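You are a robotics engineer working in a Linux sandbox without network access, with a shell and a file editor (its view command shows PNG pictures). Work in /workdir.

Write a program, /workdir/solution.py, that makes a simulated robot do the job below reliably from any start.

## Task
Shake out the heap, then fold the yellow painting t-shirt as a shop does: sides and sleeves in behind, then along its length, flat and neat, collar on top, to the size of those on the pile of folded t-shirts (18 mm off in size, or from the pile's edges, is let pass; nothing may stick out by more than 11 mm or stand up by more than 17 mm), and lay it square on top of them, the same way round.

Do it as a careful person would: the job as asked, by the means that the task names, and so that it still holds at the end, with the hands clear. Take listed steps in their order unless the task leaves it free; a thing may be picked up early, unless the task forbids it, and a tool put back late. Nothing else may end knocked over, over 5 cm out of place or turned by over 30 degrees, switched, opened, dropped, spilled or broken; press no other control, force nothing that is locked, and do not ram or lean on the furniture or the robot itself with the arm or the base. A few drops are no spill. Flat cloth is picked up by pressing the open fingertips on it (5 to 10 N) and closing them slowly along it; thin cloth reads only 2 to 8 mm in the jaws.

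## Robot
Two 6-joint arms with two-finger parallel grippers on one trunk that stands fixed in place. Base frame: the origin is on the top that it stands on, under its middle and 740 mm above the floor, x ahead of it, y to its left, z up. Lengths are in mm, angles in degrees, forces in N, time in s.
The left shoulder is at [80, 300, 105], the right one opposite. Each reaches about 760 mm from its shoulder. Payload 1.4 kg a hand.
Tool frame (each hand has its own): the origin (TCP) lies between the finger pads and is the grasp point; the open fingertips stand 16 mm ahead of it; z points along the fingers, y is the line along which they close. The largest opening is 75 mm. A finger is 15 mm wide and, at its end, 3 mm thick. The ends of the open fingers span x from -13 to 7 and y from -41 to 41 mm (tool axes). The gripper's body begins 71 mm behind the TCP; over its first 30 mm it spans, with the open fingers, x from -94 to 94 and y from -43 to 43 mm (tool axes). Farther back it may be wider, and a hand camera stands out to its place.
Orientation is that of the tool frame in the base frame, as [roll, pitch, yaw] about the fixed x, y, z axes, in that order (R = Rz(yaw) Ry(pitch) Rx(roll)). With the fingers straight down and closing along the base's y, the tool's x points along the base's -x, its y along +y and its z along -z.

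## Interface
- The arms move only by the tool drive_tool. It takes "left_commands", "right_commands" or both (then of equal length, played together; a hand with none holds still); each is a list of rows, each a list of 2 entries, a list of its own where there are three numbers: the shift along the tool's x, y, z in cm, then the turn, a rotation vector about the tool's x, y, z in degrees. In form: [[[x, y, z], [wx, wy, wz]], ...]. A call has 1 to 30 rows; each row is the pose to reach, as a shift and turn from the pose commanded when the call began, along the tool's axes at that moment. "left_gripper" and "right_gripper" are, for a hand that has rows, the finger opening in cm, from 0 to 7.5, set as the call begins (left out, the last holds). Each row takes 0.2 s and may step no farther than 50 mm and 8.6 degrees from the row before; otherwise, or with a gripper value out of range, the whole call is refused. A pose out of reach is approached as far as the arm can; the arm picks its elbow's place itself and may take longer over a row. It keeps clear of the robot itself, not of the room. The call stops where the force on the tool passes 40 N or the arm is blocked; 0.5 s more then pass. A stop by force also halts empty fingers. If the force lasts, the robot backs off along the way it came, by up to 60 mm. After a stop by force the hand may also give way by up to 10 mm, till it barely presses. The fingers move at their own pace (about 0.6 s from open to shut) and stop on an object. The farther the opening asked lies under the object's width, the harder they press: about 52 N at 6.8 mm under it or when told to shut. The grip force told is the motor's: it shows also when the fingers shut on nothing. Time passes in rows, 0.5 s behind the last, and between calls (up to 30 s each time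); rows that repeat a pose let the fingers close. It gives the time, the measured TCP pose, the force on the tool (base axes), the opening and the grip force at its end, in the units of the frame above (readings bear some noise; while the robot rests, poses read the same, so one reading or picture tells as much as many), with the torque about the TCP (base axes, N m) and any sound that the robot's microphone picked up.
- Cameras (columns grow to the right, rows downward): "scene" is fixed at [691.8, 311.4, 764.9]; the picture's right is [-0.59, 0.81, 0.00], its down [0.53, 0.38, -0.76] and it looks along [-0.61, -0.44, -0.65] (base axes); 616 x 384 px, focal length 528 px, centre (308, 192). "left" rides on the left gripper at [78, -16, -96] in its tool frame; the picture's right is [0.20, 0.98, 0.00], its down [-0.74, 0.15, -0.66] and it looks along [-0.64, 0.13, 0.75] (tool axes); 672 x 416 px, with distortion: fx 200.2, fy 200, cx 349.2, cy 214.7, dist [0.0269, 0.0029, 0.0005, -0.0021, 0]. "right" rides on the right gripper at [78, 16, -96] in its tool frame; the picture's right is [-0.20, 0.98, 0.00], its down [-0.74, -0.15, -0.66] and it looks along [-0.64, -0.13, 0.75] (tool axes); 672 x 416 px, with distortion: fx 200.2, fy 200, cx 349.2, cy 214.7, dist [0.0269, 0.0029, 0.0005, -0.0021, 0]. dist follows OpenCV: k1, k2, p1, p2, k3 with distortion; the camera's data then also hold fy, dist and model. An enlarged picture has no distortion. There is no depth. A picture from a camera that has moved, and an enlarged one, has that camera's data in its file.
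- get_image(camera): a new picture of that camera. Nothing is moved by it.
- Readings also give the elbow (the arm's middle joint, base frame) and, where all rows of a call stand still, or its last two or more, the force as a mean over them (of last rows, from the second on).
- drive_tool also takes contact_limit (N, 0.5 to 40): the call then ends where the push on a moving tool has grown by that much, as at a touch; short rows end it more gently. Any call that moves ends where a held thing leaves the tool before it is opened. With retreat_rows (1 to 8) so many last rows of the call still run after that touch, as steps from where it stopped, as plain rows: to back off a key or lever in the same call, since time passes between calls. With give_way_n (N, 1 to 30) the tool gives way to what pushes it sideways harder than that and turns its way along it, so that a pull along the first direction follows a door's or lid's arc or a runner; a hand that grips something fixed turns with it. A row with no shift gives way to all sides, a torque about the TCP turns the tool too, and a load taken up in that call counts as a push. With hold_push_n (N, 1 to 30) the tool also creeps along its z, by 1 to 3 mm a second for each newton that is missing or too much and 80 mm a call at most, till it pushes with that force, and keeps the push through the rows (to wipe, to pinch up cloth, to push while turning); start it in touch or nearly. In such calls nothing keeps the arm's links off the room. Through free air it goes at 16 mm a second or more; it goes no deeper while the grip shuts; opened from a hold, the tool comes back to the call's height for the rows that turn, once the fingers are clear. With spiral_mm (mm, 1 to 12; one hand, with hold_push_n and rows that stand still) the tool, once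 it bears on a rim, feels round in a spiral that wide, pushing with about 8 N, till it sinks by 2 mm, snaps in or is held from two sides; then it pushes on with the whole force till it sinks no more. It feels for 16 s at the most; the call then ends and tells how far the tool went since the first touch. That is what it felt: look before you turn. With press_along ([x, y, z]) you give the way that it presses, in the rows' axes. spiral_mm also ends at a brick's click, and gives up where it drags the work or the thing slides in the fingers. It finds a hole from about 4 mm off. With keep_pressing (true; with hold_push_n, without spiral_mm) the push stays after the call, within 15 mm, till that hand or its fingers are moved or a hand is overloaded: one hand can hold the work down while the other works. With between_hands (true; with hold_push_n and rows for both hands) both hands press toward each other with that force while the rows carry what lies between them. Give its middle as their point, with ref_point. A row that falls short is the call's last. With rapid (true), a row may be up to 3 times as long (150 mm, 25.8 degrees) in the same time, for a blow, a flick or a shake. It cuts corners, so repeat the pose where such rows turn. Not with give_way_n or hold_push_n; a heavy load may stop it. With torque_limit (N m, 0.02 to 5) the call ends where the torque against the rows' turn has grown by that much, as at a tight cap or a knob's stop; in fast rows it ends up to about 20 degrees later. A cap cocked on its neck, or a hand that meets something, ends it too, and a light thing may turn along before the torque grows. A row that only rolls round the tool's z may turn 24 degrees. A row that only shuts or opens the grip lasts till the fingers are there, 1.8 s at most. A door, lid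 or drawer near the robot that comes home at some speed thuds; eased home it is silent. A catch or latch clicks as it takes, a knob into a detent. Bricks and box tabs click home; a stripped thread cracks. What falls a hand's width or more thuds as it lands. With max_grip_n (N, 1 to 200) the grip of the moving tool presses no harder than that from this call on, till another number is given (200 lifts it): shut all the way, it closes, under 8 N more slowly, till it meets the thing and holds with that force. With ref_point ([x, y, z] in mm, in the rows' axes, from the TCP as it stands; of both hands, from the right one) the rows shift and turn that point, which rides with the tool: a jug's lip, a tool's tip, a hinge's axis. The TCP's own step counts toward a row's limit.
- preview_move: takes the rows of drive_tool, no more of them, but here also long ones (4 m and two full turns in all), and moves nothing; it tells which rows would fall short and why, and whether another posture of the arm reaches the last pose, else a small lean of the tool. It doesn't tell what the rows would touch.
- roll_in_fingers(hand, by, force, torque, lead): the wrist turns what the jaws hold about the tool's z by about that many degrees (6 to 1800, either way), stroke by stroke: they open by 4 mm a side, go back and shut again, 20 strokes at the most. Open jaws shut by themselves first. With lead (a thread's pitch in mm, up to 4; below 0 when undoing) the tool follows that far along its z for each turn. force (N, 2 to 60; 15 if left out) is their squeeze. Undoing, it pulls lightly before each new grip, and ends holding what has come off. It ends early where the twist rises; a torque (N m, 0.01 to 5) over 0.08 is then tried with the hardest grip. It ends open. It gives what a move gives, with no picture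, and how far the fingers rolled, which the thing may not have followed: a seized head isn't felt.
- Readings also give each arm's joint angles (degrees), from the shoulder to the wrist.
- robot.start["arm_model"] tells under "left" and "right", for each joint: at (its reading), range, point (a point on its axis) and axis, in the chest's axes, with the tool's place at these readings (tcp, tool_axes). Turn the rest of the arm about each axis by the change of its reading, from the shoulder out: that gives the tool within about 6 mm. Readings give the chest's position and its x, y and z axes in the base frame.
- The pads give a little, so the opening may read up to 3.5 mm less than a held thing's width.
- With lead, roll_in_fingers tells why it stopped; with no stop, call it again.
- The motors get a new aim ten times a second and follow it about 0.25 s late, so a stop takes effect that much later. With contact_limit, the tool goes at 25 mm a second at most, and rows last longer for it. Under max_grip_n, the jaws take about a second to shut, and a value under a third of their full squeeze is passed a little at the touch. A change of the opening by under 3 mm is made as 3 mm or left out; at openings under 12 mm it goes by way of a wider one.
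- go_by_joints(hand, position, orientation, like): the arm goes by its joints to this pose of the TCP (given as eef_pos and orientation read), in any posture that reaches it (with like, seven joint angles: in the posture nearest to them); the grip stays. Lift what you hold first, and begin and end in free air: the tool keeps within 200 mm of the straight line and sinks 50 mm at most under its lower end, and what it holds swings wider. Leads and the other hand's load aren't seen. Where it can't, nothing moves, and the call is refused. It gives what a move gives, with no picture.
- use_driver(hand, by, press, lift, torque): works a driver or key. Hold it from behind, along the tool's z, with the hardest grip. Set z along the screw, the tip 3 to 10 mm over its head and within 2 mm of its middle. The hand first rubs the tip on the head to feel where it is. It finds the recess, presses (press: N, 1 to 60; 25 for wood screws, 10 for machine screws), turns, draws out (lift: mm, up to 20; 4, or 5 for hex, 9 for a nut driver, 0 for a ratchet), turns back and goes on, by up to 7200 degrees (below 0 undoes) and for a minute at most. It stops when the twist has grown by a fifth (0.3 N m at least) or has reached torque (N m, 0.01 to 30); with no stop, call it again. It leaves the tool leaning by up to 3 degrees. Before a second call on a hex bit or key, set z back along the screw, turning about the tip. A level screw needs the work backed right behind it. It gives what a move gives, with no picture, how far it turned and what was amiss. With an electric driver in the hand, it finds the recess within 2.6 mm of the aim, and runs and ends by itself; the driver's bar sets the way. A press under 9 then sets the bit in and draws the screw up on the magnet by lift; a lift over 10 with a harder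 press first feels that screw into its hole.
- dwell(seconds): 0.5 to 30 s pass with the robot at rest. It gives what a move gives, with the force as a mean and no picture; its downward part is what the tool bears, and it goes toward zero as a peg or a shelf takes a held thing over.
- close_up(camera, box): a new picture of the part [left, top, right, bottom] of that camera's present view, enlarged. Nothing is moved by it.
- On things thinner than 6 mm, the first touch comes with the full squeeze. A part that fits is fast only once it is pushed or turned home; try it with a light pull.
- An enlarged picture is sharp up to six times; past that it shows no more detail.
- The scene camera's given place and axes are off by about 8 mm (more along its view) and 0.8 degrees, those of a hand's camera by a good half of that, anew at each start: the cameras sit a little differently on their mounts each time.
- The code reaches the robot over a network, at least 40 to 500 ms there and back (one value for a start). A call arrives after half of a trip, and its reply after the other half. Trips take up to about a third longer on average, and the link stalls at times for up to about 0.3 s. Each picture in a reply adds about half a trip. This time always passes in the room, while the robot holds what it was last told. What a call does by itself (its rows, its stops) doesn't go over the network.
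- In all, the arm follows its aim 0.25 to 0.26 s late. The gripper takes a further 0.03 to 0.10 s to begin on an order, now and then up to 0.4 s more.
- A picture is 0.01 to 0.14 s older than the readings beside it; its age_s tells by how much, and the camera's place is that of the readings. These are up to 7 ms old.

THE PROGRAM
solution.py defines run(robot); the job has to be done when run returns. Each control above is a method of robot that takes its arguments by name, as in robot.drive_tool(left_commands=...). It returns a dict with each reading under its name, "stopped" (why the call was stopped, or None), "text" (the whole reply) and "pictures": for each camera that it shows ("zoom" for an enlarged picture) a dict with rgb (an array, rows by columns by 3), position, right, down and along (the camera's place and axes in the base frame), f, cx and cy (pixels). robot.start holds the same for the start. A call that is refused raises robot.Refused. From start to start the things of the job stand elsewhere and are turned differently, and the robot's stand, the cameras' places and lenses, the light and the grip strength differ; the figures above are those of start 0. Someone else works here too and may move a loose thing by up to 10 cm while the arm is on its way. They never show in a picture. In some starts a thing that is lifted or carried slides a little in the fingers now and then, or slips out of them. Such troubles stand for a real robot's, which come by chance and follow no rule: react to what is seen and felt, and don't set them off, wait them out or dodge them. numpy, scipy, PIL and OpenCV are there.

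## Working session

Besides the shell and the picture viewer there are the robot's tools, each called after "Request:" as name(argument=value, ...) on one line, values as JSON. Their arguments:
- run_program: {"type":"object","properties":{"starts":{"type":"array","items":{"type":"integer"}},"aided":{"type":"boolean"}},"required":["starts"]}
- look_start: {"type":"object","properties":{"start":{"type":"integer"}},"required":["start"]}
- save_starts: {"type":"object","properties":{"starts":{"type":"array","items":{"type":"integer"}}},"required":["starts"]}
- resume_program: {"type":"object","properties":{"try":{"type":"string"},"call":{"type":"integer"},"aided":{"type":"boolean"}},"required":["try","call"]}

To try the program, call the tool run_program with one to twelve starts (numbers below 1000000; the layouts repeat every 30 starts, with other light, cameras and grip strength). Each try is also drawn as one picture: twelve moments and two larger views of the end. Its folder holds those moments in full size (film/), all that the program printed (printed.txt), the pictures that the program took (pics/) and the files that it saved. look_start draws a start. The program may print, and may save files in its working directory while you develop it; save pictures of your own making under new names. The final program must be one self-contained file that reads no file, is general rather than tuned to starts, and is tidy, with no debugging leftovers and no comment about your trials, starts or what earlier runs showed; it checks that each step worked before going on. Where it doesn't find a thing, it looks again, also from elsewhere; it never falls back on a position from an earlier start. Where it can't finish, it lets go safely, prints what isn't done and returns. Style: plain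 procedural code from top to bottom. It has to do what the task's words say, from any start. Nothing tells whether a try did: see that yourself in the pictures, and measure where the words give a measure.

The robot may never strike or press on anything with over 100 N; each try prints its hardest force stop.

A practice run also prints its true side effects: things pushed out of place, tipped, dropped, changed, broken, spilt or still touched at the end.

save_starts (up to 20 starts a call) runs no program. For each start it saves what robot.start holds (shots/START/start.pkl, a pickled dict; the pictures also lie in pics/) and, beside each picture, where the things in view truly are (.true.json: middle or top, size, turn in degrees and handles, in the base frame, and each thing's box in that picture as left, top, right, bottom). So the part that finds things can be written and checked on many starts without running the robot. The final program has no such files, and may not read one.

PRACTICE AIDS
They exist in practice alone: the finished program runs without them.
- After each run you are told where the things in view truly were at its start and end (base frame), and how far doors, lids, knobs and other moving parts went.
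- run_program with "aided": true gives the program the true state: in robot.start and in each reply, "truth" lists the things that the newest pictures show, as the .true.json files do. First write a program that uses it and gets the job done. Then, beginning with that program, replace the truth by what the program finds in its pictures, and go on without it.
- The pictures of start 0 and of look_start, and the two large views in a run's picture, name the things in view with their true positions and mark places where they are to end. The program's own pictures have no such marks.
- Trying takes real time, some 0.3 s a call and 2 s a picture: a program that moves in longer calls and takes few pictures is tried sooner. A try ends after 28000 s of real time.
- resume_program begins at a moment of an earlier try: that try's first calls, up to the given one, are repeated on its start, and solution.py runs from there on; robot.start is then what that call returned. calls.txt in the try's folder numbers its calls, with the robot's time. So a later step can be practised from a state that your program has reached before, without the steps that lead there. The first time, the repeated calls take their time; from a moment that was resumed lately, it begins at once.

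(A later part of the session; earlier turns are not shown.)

View /workdir/view/a.png

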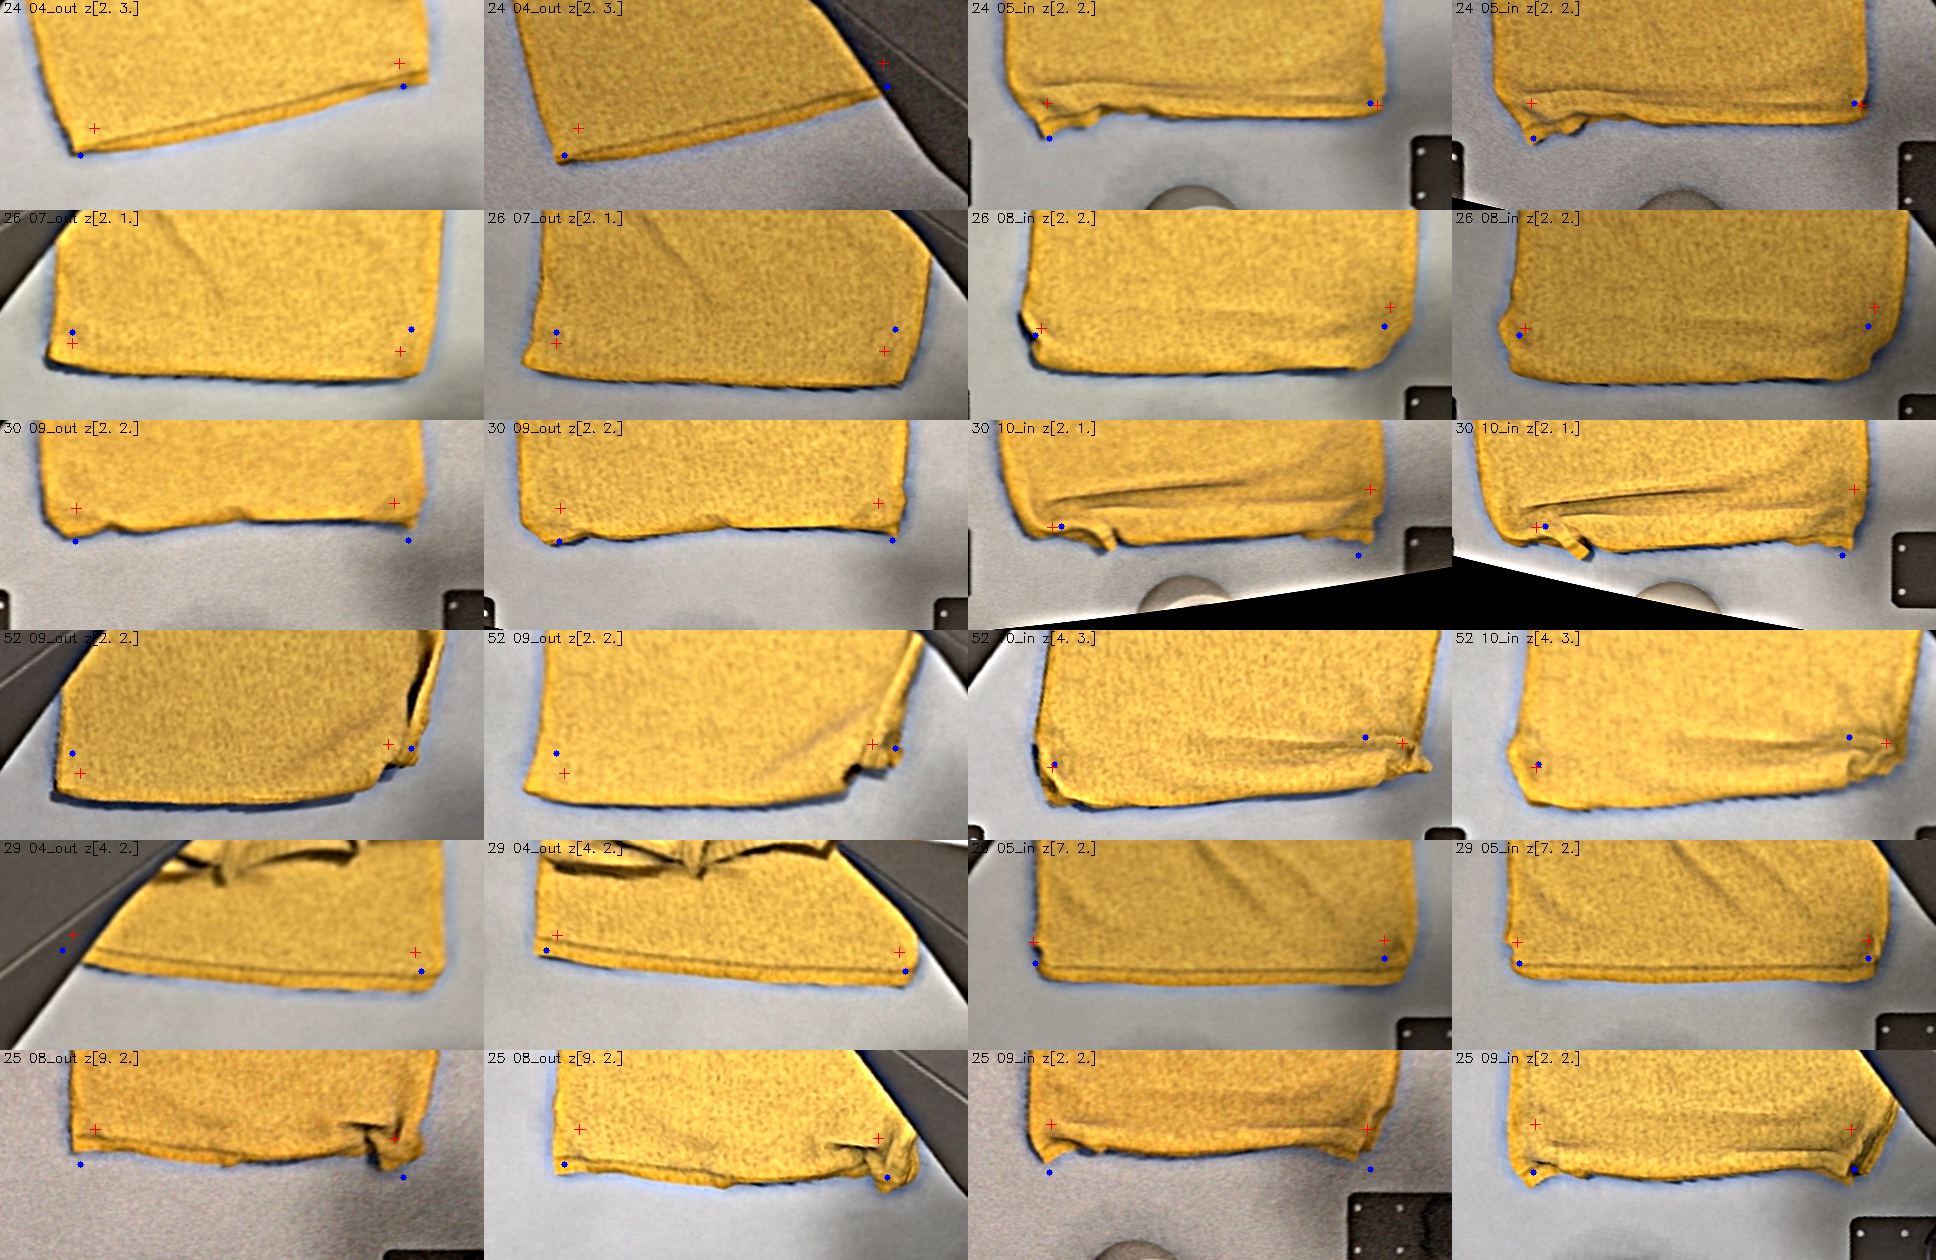

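```bash
cd /workdir; ls; cat mk.sh; wc -l tools/*.py; cat tools/lib1.py tools/lib2.py
```

```text
mk.sh
pics
runs
shots
solution.py
start0
tools
view
cd /workdir; cat tools/lib1.py tools/lib2.py tools/lib3.py tools/lib4.py tools/lib5.py tools/lib6.py tools/lib7.py tools/dev.py tools/exp.py > solution.py
    14 tools/data.py
    30 tools/dev.py
    29 tools/dry.py
    46 tools/exp.py
   221 tools/exp010.py
   149 tools/exp013.py
   166 tools/exp015.py
   200 tools/exp018.py
   222 tools/exp019.py
   208 tools/exp020.py
    43 tools/fake.py
    48 tools/hang.py
    57 tools/hang2.py
    33 tools/kin.py
   123 tools/lib0.py
   271 tools/lib1.py
   215 tools/lib2.py
   201 tools/lib3.py
    47 tools/lib4.py
    96 tools/lib5.py
    96 tools/lib6.py
   218 tools/lib7.py
    50 tools/manh.py
     6 tools/mkpk.py
    14 tools/mont.py
    18 tools/ov.py
    19 tools/pstat.py
    15 tools/pv.py
    17 tools/sheet.py
    36 tools/st.py
    20 tools/sv.py
    24 tools/transl.py
    36 tools/views.py
    17 tools/views2.py
    37 tools/views3.py
    15 tools/zz.py
  3057 total
import time
import numpy as np
import cv2
from scipy.ndimage import gaussian_filter1d, maximum_filter1d
from scipy.spatial.transform import Rotation as Rot

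HANDS = ("left", "right")
JOINTS = [0, 1, 3, 4, 5, 6]
TIP = 16
S = {}


def log(*a):
    with open("log.txt", "a") as f:
        print(*a, file=f)


def turn(axis, angle):
    k = np.array([[0, -axis[2], axis[1]], [axis[2], 0, -axis[0]], [-axis[1], axis[0], 0]])
    return np.eye(3) + np.sin(angle) * k + (1 - np.cos(angle)) * k @ k


def rotvec(R):
    return Rot.from_matrix(R).as_rotvec()


def fk(h, q):
    m = S["arm"][h]
    R, t, axes, points = np.eye(3), np.zeros(3), [], []
    for k in range(6):
        axes.append(R @ m["axis"][k])
        points.append(R @ m["point"][k] + t)
        Q = turn(m["axis"][k], np.radians(q[k] - m["at"][k]))
        t = t + R @ (m["point"][k] - Q @ m["point"][k])
        R = R @ Q
    return R @ m["tcp"] + t, R @ m["tool"], np.array(axes), np.array(points)


def link_angles(m, p, R):
    """Closed-form angles of the six links for tool poses (any leading shape), and how far the arm is stretched."""
    wrist = p + R @ m["wrist"] - m["point"][0] * [1, 1, 0]
    az = np.arctan2(wrist[..., 1], wrist[..., 0])
    out = np.stack([np.cos(az), np.sin(az), 0 * az], -1)
    side = np.cross([0, 0, 1], out)
    hinge = np.cross(R[..., 2], side)
    hinge = hinge / np.maximum(np.linalg.norm(hinge, axis=-1, keepdims=True), 1e-9)
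    link = np.cross(side, hinge)
    fore, upper, short = m["lengths"]
    r = np.sum((wrist - short * link) * out, -1) - m["shoulder"]
    z = (wrist - short * link)[..., 2] - m["point"][1][2]
    d = np.hypot(r, z)
    a2 = np.arctan2(r, z) - np.arccos(np.clip((upper ** 2 + d * d - fore ** 2) / (2 * upper * d), -1, 1))
    a3 = np.arccos(np.clip((d * d - upper ** 2 - fore ** 2) / (2 * upper * fore), -1, 1))
    a4 = np.pi / 2 - np.arctan2(link[..., 2], np.sum(link * out, -1)) - a2 - a3
    a5 = np.arcsin(np.sum(R[..., 2] * side, -1))
    a6 = np.arctan2(np.sum(hinge * R[..., 1], -1), -np.sum(hinge * R[..., 0], -1))
    return np.degrees(np.stack([az, a2, a3, a4, a5, a6], -1)), d / (upper + fore)


def ik(h, p, R):
    """Joint angles for tool poses, and their least margin to the joints' limits in degrees."""
    m = S["arm"][h]
    angles, stretch = link_angles(m, p, R)
    q = m["at"] + m["sign"] * ((angles - m["angles"] + 180) % 360 - 180)
    margin = np.minimum(q - m["range"][:, 0], m["range"][:, 1] - q).min(-1)
    return q, np.minimum(margin, (0.999 - stretch) * 400)


def base_az(h, p):
    b = S["arm"][h]["point"][0]
    return np.degrees(np.arctan2(p[1] - b[1], p[0] - b[0]))


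def ori(yaw, tilt=0, roll=0):
    """Fingers down, leaning by tilt toward yaw; with no roll the jaws close across that direction."""
    return Rot.from_euler("ZYZ", [yaw, 180 - tilt, roll], degrees=True).as_matrix()


def within_reach(h, p, R, margin=5):
    """The orientation nearest to R, leaned outward from the shoulder, that the arm can take at p."""
    az = np.radians(base_az(h, p))
    leans = Rot.from_rotvec(np.radians(np.arange(0, 131))[:, None] * [np.sin(az), -np.cos(az), 0]).as_matrix() @ R
    margins = ik(h, p, leans)[1]
    return leans[np.argmax(margins >= min(margin, margins.max()))]


def pose(h):
    r = S["last"]
    return np.array(r[h + "_eef_pos"], float), Rot.from_euler("xyz", r[h + "_orientation"], degrees=True).as_matrix()


def joints(h):
    return np.array(S["last"][h + "_joint angles"], float)[JOINTS]


def show(tag=""):
    r = S["last"]
    s = "%s t=%.1f/%.0f" % (tag, r["clock"], time.time() - S["t0"])
    for h in HANDS:
        p, R = pose(h)
        if np.abs(p - S.get("p" + h, 0)).max() > .8 or abs(r[h + "_opening"] - S.get("o" + h, 0)) > .8:
            s += " | %s %s e%s/%.0f tilt%.0f F%s o%.1f g%.0f" % (h[0], p.round().astype(int), (S["cmd"][h][0] - p).round().astype(int), np.degrees(np.linalg.norm(rotvec(S["cmd"][h][1].T @ R))), np.degrees(np.arccos(-R[2, 2])), np.round(r[h + "_ft_force"]).astype(int), r[h + "_opening"], r[h + "_finger_force"])
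        S["p" + h], S["o" + h] = p, r[h + "_opening"]
    s += " c%.0f" % clearance({h: joints(h) for h in HANDS})
    log(s, "STOP " + str(r["stopped"]) if r["stopped"] else "")
    extra = [l for l in r["text"].splitlines() if not l.startswith(("stops so far", "left_", "right_", "left joints", "right joints", "clock", "chest", "truth"))]
    if extra:
        log("     ", " ".join(extra)[:300])


def drive(paths, grip=None, tag="", **options):
    n = max(len(v) for v in paths.values())
    paths = {h: list(v) + [v[-1]] * (n - len(v)) for h, v in paths.items()}
    for first in range(0, n, 30):
        args = {}
        for h, poses in paths.items():
            p0, R0 = S["cmd"][h]
            args[h + "_commands"] = [[(R0.T @ (p - p0) / 10).tolist(), np.degrees(rotvec(R0.T @ R)).tolist()] for p, R in poses[first:first + 30]]
            g = grip.get(h) if isinstance(grip, dict) else grip
            if g is not None:
                args[h + "_gripper"] = g / 10
        S["last"] = S["robot"].drive_tool(**args, **options)
        for h, poses in paths.items():
            S["cmd"][h] = poses[first:first + 30][-1]
        show(tag)
        cut_short = S["last"]["stopped"] or "out of reach" in S["last"]["text"]
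        if cut_short or "hold_push_n" in options:
            settle(paths)
        if cut_short:
            return False
    return True


def settle(hands):
    for h in hands:
        S["cmd"][h] = pose(h)


def follow(curves, step=40, swing=7.5, hold=0, samples=40, **options):
    """Moves the hands together along curves s -> pose, in the fewest rows that keep to step and swing."""
    grid = np.linspace(0, 1, samples + 1)
    dense = {h: [c(s) for s in grid] for h, c in curves.items()}
    cost = np.full(samples, 1e-6)
    for poses in dense.values():
        p, R = np.array([a[0] for a in poses]), Rot.from_matrix([a[1] for a in poses])
        cost = np.maximum.reduce([cost, np.linalg.norm(np.diff(p, axis=0), axis=1) / step, np.degrees((R[:-1].inv() * R[1:]).magnitude()) / swing])
    total = np.r_[0, np.cumsum(cost)]
    n = int(np.ceil(total[-1]))
    at = np.interp(np.minimum(np.arange(1, n + 1 + hold), n) * total[-1] / n, total, np.arange(samples + 1))
    first = np.minimum(at.astype(int), samples - 1)
    return drive({h: [between(d[i], d[i + 1], a - i) for i, a in zip(first, at)] for h, d in dense.items()}, **options)


def between(a, b, s):
    return a[0] + s * (b[0] - a[0]), a[1] @ Rot.from_rotvec(s * rotvec(a[1].T @ b[1])).as_matrix()


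def aim(h, p, R):
    """The pose to command so that the fingertips are truly at p, turned as near to R as the arm allows."""
    p = np.asarray(p, float)
    error = tool_error(h, ik(h, p - TIP * R[:, 2], within_reach(h, p - TIP * R[:, 2], R))[0])
    p = p - TIP * (error @ within_reach(h, p - TIP * R[:, 2], error.T @ R))[:, 2]
    return p, within_reach(h, p, error.T @ R)


def fingertips(h):
    p, R = pose(h)
    return p + TIP * (tool_error(h, joints(h)) @ R)[:, 2]


def hull_spheres(h, q):
    p, R, _, points = fk(h, q)
    hand = np.array([[0, 0, 0, 22], [0, 0, -45, 35], [50, 0, -90, 46], [0, 0, -95, 46], [-50, 0, -90, 46], [-44, 0, -150, 48], [85, 0, -100, 35]], float)
    links = [np.r_[a + s * (b - a), 48] for a, b in ((points[1], points[2]), (points[2], points[3])) for s in (0.25, 0.5, 0.75, 1)]
    return np.vstack([np.c_[p + hand[:, :3] @ R.T, hand[:, 3]], links, np.r_[p + R @ S["arm"][h]["wrist"], 50]])


def clearance(q):
    a, b = (hull_spheres(h, q[h]) for h in HANDS)
    return (np.linalg.norm(a[:, None, :3] - b[:, :3], axis=2) - a[:, None, 3] - b[:, 3]).min()


def move(*stations, rows=None, **options):
    """Straight pieces through stations, each a dict hand -> (place, orientation); with rows, at least one row to each."""
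    if rows:
        paths = {h: [S["cmd"][h]] for h in stations[0]}
        for station in stations:
            goals = {h: aim(h, *g) for h, g in station.items()}
            n = int(1 + max(max(np.linalg.norm(g[0] - paths[h][-1][0]) / 48, np.linalg.norm(rotvec(g[1].T @ paths[h][-1][1])) / 0.145) for h, g in goals.items()))
            for h, g in goals.items():
                paths[h] += [between(paths[h][-1], g, (k + 1) / n) for k in range(n)]
        return drive({h: p[1:] for h, p in paths.items()}, **{k: v for k, v in options.items() if k not in ("step", "swing")})

    def curve(h):
        way = [S["cmd"][h]] + [aim(h, *st[h]) for st in stations]

        def at(s):
            i = min(int(s * len(stations)), len(stations) - 1)
            p, R = between(way[i], way[i + 1], s * len(stations) - i)
            return p, within_reach(h, p, R, 3) if s > 0 else R
        return at
    return follow({h: curve(h) for h in stations[0]}, samples=8 * len(stations), **options)


def joint_line(h, q1):
    start, q0 = S["cmd"][h], joints(h)
    p0, R0 = fk(h, q0)[:2]
    dp, w = start[0] - p0, rotvec(R0.T @ start[1])

    def curve(s):
        p, R = fk(h, q0 + s * (np.asarray(q1) - q0))[:2]
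        return p + (1 - s) * dp, R @ Rot.from_rotvec((1 - s) * w).as_matrix()
    return curve


def resync(hands):
    """In free air a hand rests near its command; a wide gap means that the command was lost track of."""
    settle([h for h in hands if np.linalg.norm(S["cmd"][h][0] - pose(h)[0]) > 7 or np.linalg.norm(rotvec(S["cmd"][h][1].T @ pose(h)[1])) > 0.035])


def swing_to(goals, step=70, swing=16, **options):
    resync(goals)
    curves = {h: joint_line(h, ik(h, *aim(h, *g))[0] if len(g) == 2 else g) for h, g in goals.items()}
    return follow(curves, step=step, swing=swing, rapid=True, **options)


def still(hands, n=1, **options):
    return drive({h: [S["cmd"][h]] * n for h in hands}, **options)


def truth(r=None, name="yellow"):
    t = (r or S["last"]).get("truth")
    t = [x for x in t or [] if name in x["name"]]
    return t[0] if t else None


def tr():
    t = truth()
    if t is None:
        return None
    log("   T", np.int32(t["own_corners"]).tolist(), np.int32(t["neck"]).tolist(), t["lies_open"], t["top_z"])
    return np.array(t["own_corners"])


def begin(robot):
    S.update(robot=robot, last=robot.start, t0=time.time(), arm={})
    if "arm_model" not in robot.start:
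        import pickle
        robot.start["arm_model"] = pickle.load(open("/workdir/shots/%d/start.pkl" % (start_no() % 30), "rb"))["arm_model"]
    chest = np.array([0, 0, round(robot.start["chest position"][2])])
    for h in HANDS:
        m = robot.start["arm_model"][h]
        axis = np.array(m["axis"], float)[JOINTS]
        S["arm"][h] = dict(at=np.array(m["at"], float)[JOINTS], range=np.array(m["range"], float)[JOINTS],
                           axis=axis / np.linalg.norm(axis, axis=1)[:, None], point=np.array(m["point"], float)[JOINTS] + chest,
                           tcp=np.array(m["tcp"], float) + chest, tool=Rot.from_matrix(np.array(m["tool_axes"]).T).as_matrix())
        m = S["arm"][h]
        point, axis = m["point"], m["axis"]
        wrist = point[5] + axis[5] * ((point[4] - point[5]) @ axis[5])
        m["wrist"] = m["tool"].T @ (wrist - m["tcp"])
        m["shoulder"] = np.linalg.norm((point[1] - point[0])[:2])
        m["lengths"] = np.linalg.norm([point[3] - point[2], point[2] - point[1], wrist - point[3]], axis=1)
        m["angles"] = link_angles(m, m["tcp"], m["tool"])[0]
        m["sign"] = np.sign([axis[0][2], 1, 1, 1, axis[4] @ np.cross(m["tool"][:, 2], axis[1]), axis[5] @ m["tool"][:, 2]])
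    S["cmd"] = {h: pose(h) for h in HANDS}
    S["offsets"] = {h: np.zeros(6) for h in HANDS}


def start_no():
    import os
    return int(os.getcwd().split("start")[-1].split("_")[0])


# ---------------------------------------------------------------- cameras

FINGERS = {"left": [(283, 172), (295, 172), (298, 300), (300, 325), (385, 325), (394, 190), (414, 190), (520, 340), (520, 416), (135, 416), (135, 300)],
           "right": [(280, 196), (298, 196), (312, 315), (395, 315), (392, 176), (408, 176), (528, 290), (528, 416), (174, 416), (174, 345)]}
OVERVIEW = {"left": np.array([-1., -8, 66, 81, 47, 99]), "right": np.array([0., -5, 67, 83, 51, 95])}
SPREAD = np.radians([1.0, 3, 3, 3.5, 0.4, 0.4])
X0, Y0, CELL, SHAPE = 680, 660, 2.0, (370, 570)


def pixel_rays(pic, uv):
    K = np.array([[pic["f"], 0, pic["cx"]], [0, pic.get("fy", pic["f"]), pic["cy"]], [0, 0, 1]])
    xy = cv2.undistortPoints(np.asarray(uv, float).reshape(-1, 1, 2) + 0.5, K, np.asarray(pic.get("dist", np.zeros(5)), float)).reshape(-1, 2)
    d = np.c_[xy, np.ones(len(xy))] @ pic["axes"].T
    return d / np.linalg.norm(d, axis=1)[:, None]


def project(pic, points):
    d = (points - pic["position"]) @ pic["axes"]
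    z = np.maximum(d[..., 2], 1e-3)
    x, y = np.clip(d[..., 0] / z, -9, 9), np.clip(d[..., 1] / z, -9, 9)
    k = pic.get("dist", np.zeros(5))
    r2 = x * x + y * y
    g = 1 + k[0] * r2 + k[1] * r2 * r2
    u = pic["cx"] - 0.5 + pic["f"] * (x * g + 2 * k[2] * x * y + k[3] * (r2 + 2 * x * x))
    v = pic["cy"] - 0.5 + pic.get("fy", pic["f"]) * (y * g + k[2] * (r2 + 2 * y * y) + 2 * k[3] * x * y)
    return u.astype(np.float32), v.astype(np.float32)


def finger_mask(h):
    return cv2.dilate(cv2.fillPoly(np.zeros((416, 672), np.uint8), [np.array(FINGERS[h])], 1), disc(4)) > 0


def edge_planes(pic):
    grey = cv2.cvtColor(pic["rgb"], cv2.COLOR_RGB2GRAY)
    found = cv2.createLineSegmentDetector(cv2.LSD_REFINE_STD, 0.8, 0.8, 1.2).detect((255 * (grey / 255) ** 0.6).astype(np.uint8))[0]
    ends = np.zeros((0, 4)) if found is None else found.reshape(-1, 4)
    rgb = pic["rgb"].astype(float)
    skip = cv2.dilate((pic["blocked"] | is_yellow(rgb) | is_red(rgb)).astype(np.uint8), np.ones((9, 9), np.uint8))
    u, v = np.clip((ends[:, :2] + ends[:, 2:]) / 2, 0, [grey.shape[1] - 1, grey.shape[0] - 1]).astype(int).T
    ends = ends[(np.linalg.norm(ends[:, :2] - ends[:, 2:], axis=1) > 18) & (skip[v, u] == 0)]
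    if not len(ends):
        return np.zeros((0, 3)), np.zeros(0)
    normals = np.cross(pixel_rays(pic, ends[:, :2]), pixel_rays(pic, ends[:, 2:]))
    size = np.linalg.norm(normals, axis=1)
    return normals / size[:, None], size


def error_axes(h, q):
    p, R, axes, points = fk(h, q)
    sag = axes[1] * np.radians(0.003) * (np.linalg.norm((p - points[0])[:2]) - 400)
    return np.c_[axes[0], axes[1], axes[4], R[:, 2], R[:, 0], R[:, 1]], sag


def square_up(views, x, spread, rounds=12):
    for k in range(rounds):
        H, g, score = np.diag(spread ** -2.0), -x / spread ** 2, 0
        for normals, size, basis, fixed in views:
            m = normals @ Rot.from_rotvec(basis @ x + fixed).as_matrix().T
            nearest = np.abs(m).argmin(1)
            r = m[np.arange(len(m)), nearest]
            sigma = (0.002 + 0.0012 / size) * (1 + 3 * 0.6 ** k)
            w = 1 / sigma ** 2 / (1 + (r / sigma / 2) ** 2) ** 2
            J = np.cross(m, np.eye(3)[nearest]) @ basis
            H, g = H + J.T @ (J * w[:, None]), g - J.T @ (w * r)
            score += np.sum(np.minimum(size, 0.5) * np.exp(-(r / 0.012) ** 2))
        x = x + np.linalg.solve(H, g)
    return x, score - 0.03 * np.sum((x / spread) ** 2)


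def calibrate(h):
    views = S["edges"][h]
    grid = np.radians(np.arange(-9, 9.1, 1.0))
    tries = np.zeros((len(grid) ** 3, 6))
    tries[:, 1:4] = np.stack(np.meshgrid(grid, grid, grid), -1).reshape(-1, 3)
    score = 0
    for normals, size, basis, fixed in views:
        R = Rot.from_rotvec(tries @ basis.T + fixed).as_matrix()
        r = np.abs(R @ normals.T).min(1)
        score = score + np.exp(-(r / 0.018) ** 2) @ np.minimum(size, 0.5)
    S["offsets"][h] = max((square_up(views, tries[i], SPREAD) for i in np.argsort(-score)[:8]), key=lambda t: t[1])[0]


def tool_error(h, q):
    basis, sag = error_axes(h, q)
    return Rot.from_rotvec(basis[:, :4] @ S["offsets"][h][:4] + sag).as_matrix()


def prepare(cam, pic):
    pic = dict(pic, cam=cam, position=np.array(pic["position"], float))
    pic["axes"] = Rot.from_matrix(np.array([pic["right"], pic["down"], pic["along"]]).T).as_matrix()
    pic["blocked"] = finger_mask(cam) if cam in HANDS and "dist" in pic else np.zeros(pic["rgb"].shape[:2], bool)
    return pic


def note_edges(h, pic=None):
    pic = prepare(h, pic or S["robot"].get_image(camera=h)["pictures"][h])
    S["edges"][h].append(edge_planes(pic) + error_axes(h, joints(h)))
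    return pic


def correct(h, pic, refine=True):
    basis, sag = error_axes(h, joints(h))
    w = basis @ S["offsets"][h] + sag
    if refine:
        w = w + square_up([edge_planes(pic) + (np.eye(3), w)], np.zeros(3), np.radians([0.3] * 3), 6)[0]
    R, tcp = Rot.from_rotvec(w).as_matrix(), pose(h)[0]
    return dict(pic, axes=R @ pic["axes"], position=tcp + R @ (pic["position"] - tcp))


def photo(h):
    r = S["robot"].get_image(camera=h)
    if r.get("truth"): S["last"]["truth"] = r["truth"]
    return correct(h, prepare(h, r["pictures"][h]))


def is_yellow(rgb):
    r, g, b = np.moveaxis(rgb + 3.0, -1, 0)
    return (b < 0.52 * g) & (g > 0.6 * r) & (g < 0.98 * r) & (g > 25)


def is_red(rgb):
    r, g, b = np.moveaxis(rgb + 3.0, -1, 0)
    return (g < 0.58 * r) & (b < 0.58 * r) & (b > 0.55 * g) & (r > 60)


def cells(z=0):
    x, y = np.meshgrid(X0 - CELL * np.arange(SHAPE[0]), Y0 - CELL * np.arange(SHAPE[1]), indexing="ij")
    return np.stack([x, y, np.full(SHAPE, float(z))], -1)


def to_cell(p):
    p = np.asarray(p, float)
    return np.stack([(Y0 - p[..., 1]) / CELL, (X0 - p[..., 0]) / CELL], -1)


def from_cell(c):
    c = np.asarray(c, float)
    return np.stack([X0 - CELL * c[..., 1], Y0 - CELL * c[..., 0]], -1)


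def plan_view(pic, z=3):
    u, v = project(pic, cells(z))
    free = (~pic["blocked"]).astype(np.uint8)
    free[:4], free[-2:], free[:, :2], free[:, -2:] = 0, 0, 0, 0
    return cv2.remap(pic["rgb"], u, v, cv2.INTER_LINEAR), cv2.remap(free, u, v, cv2.INTER_NEAREST) > 0


def keep(name, thing):
    import pickle
    S["n"] = S.get("n", 0) + 1
    pickle.dump(thing, open("%02d_%s.pkl" % (S["n"], name), "wb"))


def merge(pics, z=3):
    """Plan picture and the shirt's outline: what every camera that sees a spot takes for the shirt."""
    yes, no, colour, weight = np.zeros(SHAPE, bool), np.zeros(SHAPE, bool), 0, 0
    for pic in pics:
        rgb, free = plan_view(pic, z)
        own = fill(is_yellow(rgb.astype(float)) & free)
        yes, no = yes | own, no | (free & ~own)
        colour, weight = colour + rgb * free[..., None].astype(float), weight + free[..., None]
    mask = cv2.morphologyEx((yes & ~no).astype(np.uint8), cv2.MORPH_CLOSE, disc(4))
    return (colour / np.maximum(weight, 1)).astype(np.uint8), fill(mask)


def disc(r):
    return cv2.getStructuringElement(cv2.MORPH_ELLIPSE, (2 * r + 1, 2 * r + 1))


def fill(mask):
    """The largest blob, with its holes filled."""
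    outlines = cv2.findContours(mask.astype(np.uint8), cv2.RETR_EXTERNAL, cv2.CHAIN_APPROX_NONE)[0]
    return cv2.drawContours(np.zeros(mask.shape, np.uint8), sorted(outlines, key=cv2.contourArea)[-1:], -1, 1, -1) > 0


def outline(mask):
    return from_cell(max(cv2.findContours(mask.astype(np.uint8), cv2.RETR_EXTERNAL, cv2.CHAIN_APPROX_NONE)[0], key=len)[:, 0])


def overview(name="view"):
    for attempt in range(4):
        arrived = swing_to(OVERVIEW, grip=75, hold=1, tag="overview")
        if arrived and all(np.abs(joints(h) - OVERVIEW[h]).max() < 4 for h in HANDS):
            break
        if arrived:
            continue
        for h in HANDS:
            p, R = fk(h, [0, 10, 65, 70, 90, 0])[:2]
            S["last"] = S["robot"].go_by_joints(hand=h, position=p.tolist(), orientation=Rot.from_matrix(R).as_euler("xyz", degrees=True).tolist())
            show("home")
        settle(HANDS)
    pics = [photo(h) for h in HANDS]
    rgb, mask = merge(pics)
    keep(name, (pics, S["last"].get("truth"), S.get("held")))
    cv2.imwrite("%02d_%s.png" % (S["n"], name), rgb[20:350, 150:550, ::-1])
    log("VIEW", S["n"], name, "area %.2f" % (mask.sum() * CELL ** 2 / 175000))
    tr()
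    return rgb, mask


def set_up_cameras():
    S["edges"] = {h: [] for h in HANDS}
    for h in HANDS:
        note_edges(h, S["robot"].start["pictures"][h])
    for q in ({h: np.array([0., 0, 65, 70, 90, s * -80]) for h, s in zip(HANDS, (1, 1))}, {h: np.array([0., 0, 65, 70, 90, 0]) for h in HANDS}, OVERVIEW):
        swing_to(q, hold=1, tag="calib")
        for h in HANDS:
            note_edges(h)
    for h in HANDS:
        calibrate(h)
        log("offsets", h, np.degrees(S["offsets"][h]).round(1))
```

```bash
cd /workdir; cat tools/lib3.py tools/lib4.py
```

```text
# ---------------------------------------------------------------- handling the cloth

P = dict(opening=36, inset=22, quick=False)


def unit(v):
    return np.asarray(v, float) / max(np.linalg.norm(v), 1e-9)


def heading(v):
    return np.degrees(np.arctan2(v[1], v[0]))


def way(angle):
    return np.array([np.cos(np.radians(angle)), np.sin(np.radians(angle))])


def hand_yaw(h, p, jaw, later=0):
    """Of the two turns of the hand that close the jaws along jaw, the one that leaves the wrist most room."""
    az = base_az(h, p) - later / 2
    return az + (jaw - 90 - az + 90) % 180 - 90


def leaning(yaw, lean=(0, 0)):
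    """The hand turned by yaw, its fingers pointing down and, by as many degrees as lean is long, along lean."""
    return Rot.from_rotvec([lean[1], -lean[0], 0], degrees=True).as_matrix() @ ori(yaw)


def easy_lean(h, p, yaw, lean):
    """As much of the lean as the arm can give at p without strain."""
    for share in (1, 0.8, 0.6, 0.4, 0.2):
        R = leaning(yaw, share * np.asarray(lean, float))
        q, margin = ik(h, p - TIP * R[:, 2], within_reach(h, p - TIP * R[:, 2], R))
        if margin > 4 and q[1] > -55 and abs(q[0]) < 95 and q[2] < 160:
            return R
    return ori(yaw)


def opening(h):
    return S["last"][h + "_opening"]


def holds(h):
    return 0.9 < opening(h) < 30


def pinch(targets, z=0, width=None, draw=None):
    """Presses the open fingertips on the cloth, shuts them and tells which hands hold; hand -> (place, orientation)."""
    def at(height):
        return {h: (np.r_[p, z + height], R) for h, (p, R) in targets.items()}
    if not swing_to(at(75), grip=width or P["opening"], hold=1, tag="over"):
        return []
    for h in targets:
        S["cmd"][h] = (S["cmd"][h][0] + [0.7, 0.7, 0] * (pose(h)[0] - S["cmd"][h][0]), S["cmd"][h][1])
    move(at(32), at(12), at(5), at(-1), step=45, swing=8, rows=4, tag="press")
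    if draw:
        drive({h: [(S["cmd"][h][0] + np.r_[draw[h], 0] * k / 3, S["cmd"][h][1]) for k in (1, 2, 3)] for h in targets}, grip=0, tag="shut")
    elif P["quick"]:
        drive({h: [S["cmd"][h]] * 6 + [(S["cmd"][h][0] + [0, 0, 10], S["cmd"][h][1])] for h in targets}, grip=0, tag="shut")
    else:
        still(targets, 1, grip=0, tag="shut")
    return [h for h in targets if holds(h)]


def true_turn(h):
    return tool_error(h, joints(h)) @ S["cmd"][h][1]


def let_go(hands, away=(0, 0, 70), width=None):
    still(hands, 1, grip=width or P["opening"], tag="open")
    move({h: (fingertips(h) + away, true_turn(h)) for h in hands}, step=45, tag="off")


def shake(hands, d=(-110, 0, -20), n=2):
    def curve(h, p0, R0):
        def at(s):
            p = p0 + np.array(d) * np.sin(s * n * np.pi) ** 2
            return p, within_reach(h, p, R0, 3)
        return at
    follow({h: curve(h, *S["cmd"][h]) for h in hands}, step=np.linalg.norm(d) / 1.95, swing=22, rapid=True, tag="shake")


def lag():
    return sum(s * (S["cmd"][h][0] - pose(h)[0])[1] for h, s in zip(HANDS, (1, -1)))


def swivel_of(grips):
    return (90 - heading(grips["left"][0] - grips["right"][0]) + 180) % 360 - 180


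def spread_out(grips, hem_chance, left_limit=999):
    """Lifts the shirt by two places, draws it taut, shakes it and drags it out on the table; tells how it was laid.

    Held by the hem it is laid toward the robot, else away from it."""
    swivel = swivel_of(grips)
    yaws = {h: hand_yaw(h, p, jaw, swivel) for h, (p, jaw) in grips.items()}
    got = pinch({h: (p, ori(yaws[h])) for h, (p, jaw) in grips.items()})
    half, y, lay = np.linalg.norm(grips["left"][0] - grips["right"][0]) / 2 - 10, -25, "out"
    yaws = {h: np.clip(yaws[h] + swivel, *limits) for h, limits in zip(HANDS, ((-70, 45), (-45, 70)))}

    def pair(x, z):
        x = max(x, 60 + np.sqrt(max((138 + z / 6) ** 2 - (300 - abs(y) - half) ** 2, 0)))
        return {h: (np.array([x, y + s * half, z]), ori(max(yaws[h], base_az(h, [x, y]) - 90))) for h, s in zip(HANDS, (1, -1))}

    def both():
        return all(holds(h) for h in HANDS)
    if got:
        move({h: (np.r_[grips[h][0], 60], true_turn(h)) for h in HANDS}, grip=0, step=45, tag="lift")
    if not both() and hem_chance > 0.3 and max(abs(fingertips(h)[2]) for h in HANDS) < 90 and not S.get("missed"):
        S["missed"] = True
        move({h: (np.r_[grips[h][0], 12], true_turn(h)) for h in HANDS}, step=45, tag="back")
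        let_go(HANDS)
        return "missed"
    S["missed"] = False
    if both():
        move(pair(340, 200), pair(380, 380), step=48, swing=8.2, tag="up")
    while both() and lag() < 12 and half < 250:
        half = min(half + (20 if hem_chance > 0.3 and half < 180 else 28), 265)
        move(pair(380, 380), hold=1, tag="stretch")
    if both():
        half -= max(lag() - 8, 0) / 2
        lay = "in" if half < 200 and hem_chance > (0.15 if 152 < half < 182 else 0.5) else "out"
        if lay == "in":
            y = np.clip(S["pile_edge"] - 275, -75, -20)
        else:
            y = max(min(0, min(S["pile_edge"] - 45, left_limit) - half), half - 360)
        log("half", round(half), lay, round(y))
        move(pair(380, 440 if lay == "out" else 505), step=48, swing=8.2, tag="high")
        shake(HANDS)
    path = {"in": [(570, 490), (570, 330), (440, 150), (260, 70), (170, 40), (105, 8)],
            "out": [(220, 420), (220, 330), (350, 150), (500, 8)]}[lay]
    if both():
        move(*[pair(*station) for station in path], step=48, swing=8.2, tag="lay")
    got = [h for h in HANDS if holds(h)]
    if len(got) == 1:
        hang_out(got[0])
        return "one"
    if got and lag() > 6:
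        half -= lag() / 2
        move(pair(*path[-1]), tag="slack")
    S["held"] = {h: fingertips(h)[:2] for h in got}
    let_go(HANDS)
    return lay if got else "dropped"


def stand_aside(h):
    swing_to({h: np.array([-25., 0, 65, 70, 90, 0])}, grip=75, tag="aside")


def hang_out(h):
    """Lifts the shirt by one place, shakes it and drags it out across the table."""
    side = 1 if h == "left" else -1
    stand_aside(HANDS[h == "left"])
    move({h: ([320, -60, 300], ori(-side * 50))}, {h: ([320, -130 * side - 60, 510], ori(-side * 50))}, step=48, swing=8.2, tag="up")
    shake([h], (0, 110 * side, -20))
    end = np.array([320, min(-60 + 220 * side, S["pile_edge"] - 70), 10])
    move({h: ([320, -60 - 150 * side, 400], ori(-side * 50))}, {h: ([320, -60 + 10 * side, 150], ori(-side * 40))}, {h: (end, ori(-side * 20))}, step=48, swing=8.2, tag="lay")
    S["held"] = {h: end[:2]}
    let_go([h])


def grip_at(mask, p, inset=20, across=True):
    """Where and how to pinch the shirt at the part of its outline nearest to p: (place, direction of the jaws)."""
    points, edge = mask_points(mask), outline(mask)
    p = edge[np.argmin(np.linalg.norm(edge - p, axis=1))]
    near = points[np.linalg.norm(points - p, axis=1) < 50]
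    d = unit(near.mean(0) - p)
    narrow = len(near) * CELL ** 2 < 1500
    return p + (inset + 5 * narrow) * d, heading(d) + 90 * (narrow or not across)


def can_pinch(h, p, yaw):
    p_tool, R = aim(h, np.r_[p, 0], ori(yaw))
    q, margin = ik(h, p_tool, R)
    return q if margin >= 3 and R[2, 2] < -0.82 and p[0] < 535 and np.linalg.norm(p - S["arm"][h]["point"][0][:2]) > 128 else None


def room_for(grips):
    """The least clearance between the arms on their way to two grips; far below zero where one is out of reach."""
    swivel = swivel_of(grips)
    q = {h: can_pinch(h, p, hand_yaw(h, p, jaw, swivel)) for h, (p, jaw) in grips.items()}
    if abs(swivel) > 115 or any(v is None for v in q.values()):
        return -100
    return min(clearance({h: OVERVIEW[h] + s * (q[h] - OVERVIEW[h]) for h in HANDS}) for s in (0.5, 0.75, 0.9, 1))


def two_grips(mask, left, right):
    for inset in (P["inset"], P["inset"] + 15):
        for across in ((True, True), (True, False), (False, True), (False, False)):
            grips = {h: grip_at(mask, p, inset, a) for h, p, a in zip(HANDS, (left, right), across)}
            grips = {h: (p, jaw if np.linalg.norm(p - S["arm"][h]["point"][0][:2]) < 510 else base_az(h, p) + 90) for h, (p, jaw) in grips.items()}
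            if room_for(grips) > 55:
                return grips
    return None


def either_way(mask, a, b):
    a, b = sorted((a, b), key=lambda p: -p[1])
    return two_grips(mask, a, b) or two_grips(mask, b, a)


# ---------------------------------------------------------------- reading the shirt's outline

def even(edge, step=4.0):
    """The outline in even steps, anticlockwise as seen from above."""
    if np.sum(edge[:, 0] * np.roll(edge[:, 1], -1) - edge[:, 1] * np.roll(edge[:, 0], -1)) < 0:
        edge = edge[::-1]
    edge = gaussian_filter1d(edge, 1.5, axis=0, mode="wrap")
    loop = np.vstack([edge, edge[:1]])
    s = np.r_[0, np.cumsum(np.linalg.norm(np.diff(loop, axis=0), axis=1))]
    at = np.arange(0, s[-1] - step / 2, step)
    return np.c_[np.interp(at, s, loop[:, 0]), np.interp(at, s, loop[:, 1])]


def corner_indices(edge, span=9, least=32):
    before, after = edge - np.roll(edge, span, 0), np.roll(edge, -span, 0) - edge
    bend = (heading(after.T) - heading(before.T) + 180) % 360 - 180
    return np.flatnonzero((bend > least) & (bend >= maximum_filter1d(bend, 13, mode="wrap")))


def mask_points(mask):
    return from_cell(np.argwhere(mask)[:, ::-1])


def paint_area(rgb, mask):
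    """How much of the blue and green paint on the shirt's front is in view, in square millimetres."""
    inner = cv2.erode(mask.astype(np.uint8), disc(8)) > 0
    r, g, b = np.moveaxis(rgb + 3.0, -1, 0)
    return np.sum(inner & (g / r > np.median((g / r)[mask]) + 0.16)) * CELL ** 2


def shirt_frame(mask, a, b):
    """The middle of the hem, the axes across and along the body, and the body's half width."""
    edge, origin = even(outline(mask)), (a + b) / 2
    axes = np.array([way(heading(a - b)), way(heading(b - a) + 90)])
    for _ in range(3):
        u, v = axes @ (edge - origin).T
        sides = [(s * u > 60) & (v > 45) & (v < 230) for s in (1, -1)]
        if min(side.sum() for side in sides) < 15:
            return None
        lines = np.array([np.polyfit(v[side], u[side], 1) for side in sides])
        slope, offset = lines.mean(0)
        origin = origin + offset * axes[0] + np.median(v[(np.abs(u - offset) < 80) & (v < 120)]) * axes[1]
        along = unit(axes[1] + slope * axes[0])
        axes = np.array([way(heading(along) + 90), along])
    return origin, axes, np.polyval(lines[0] - lines[1], 140) / 2
```

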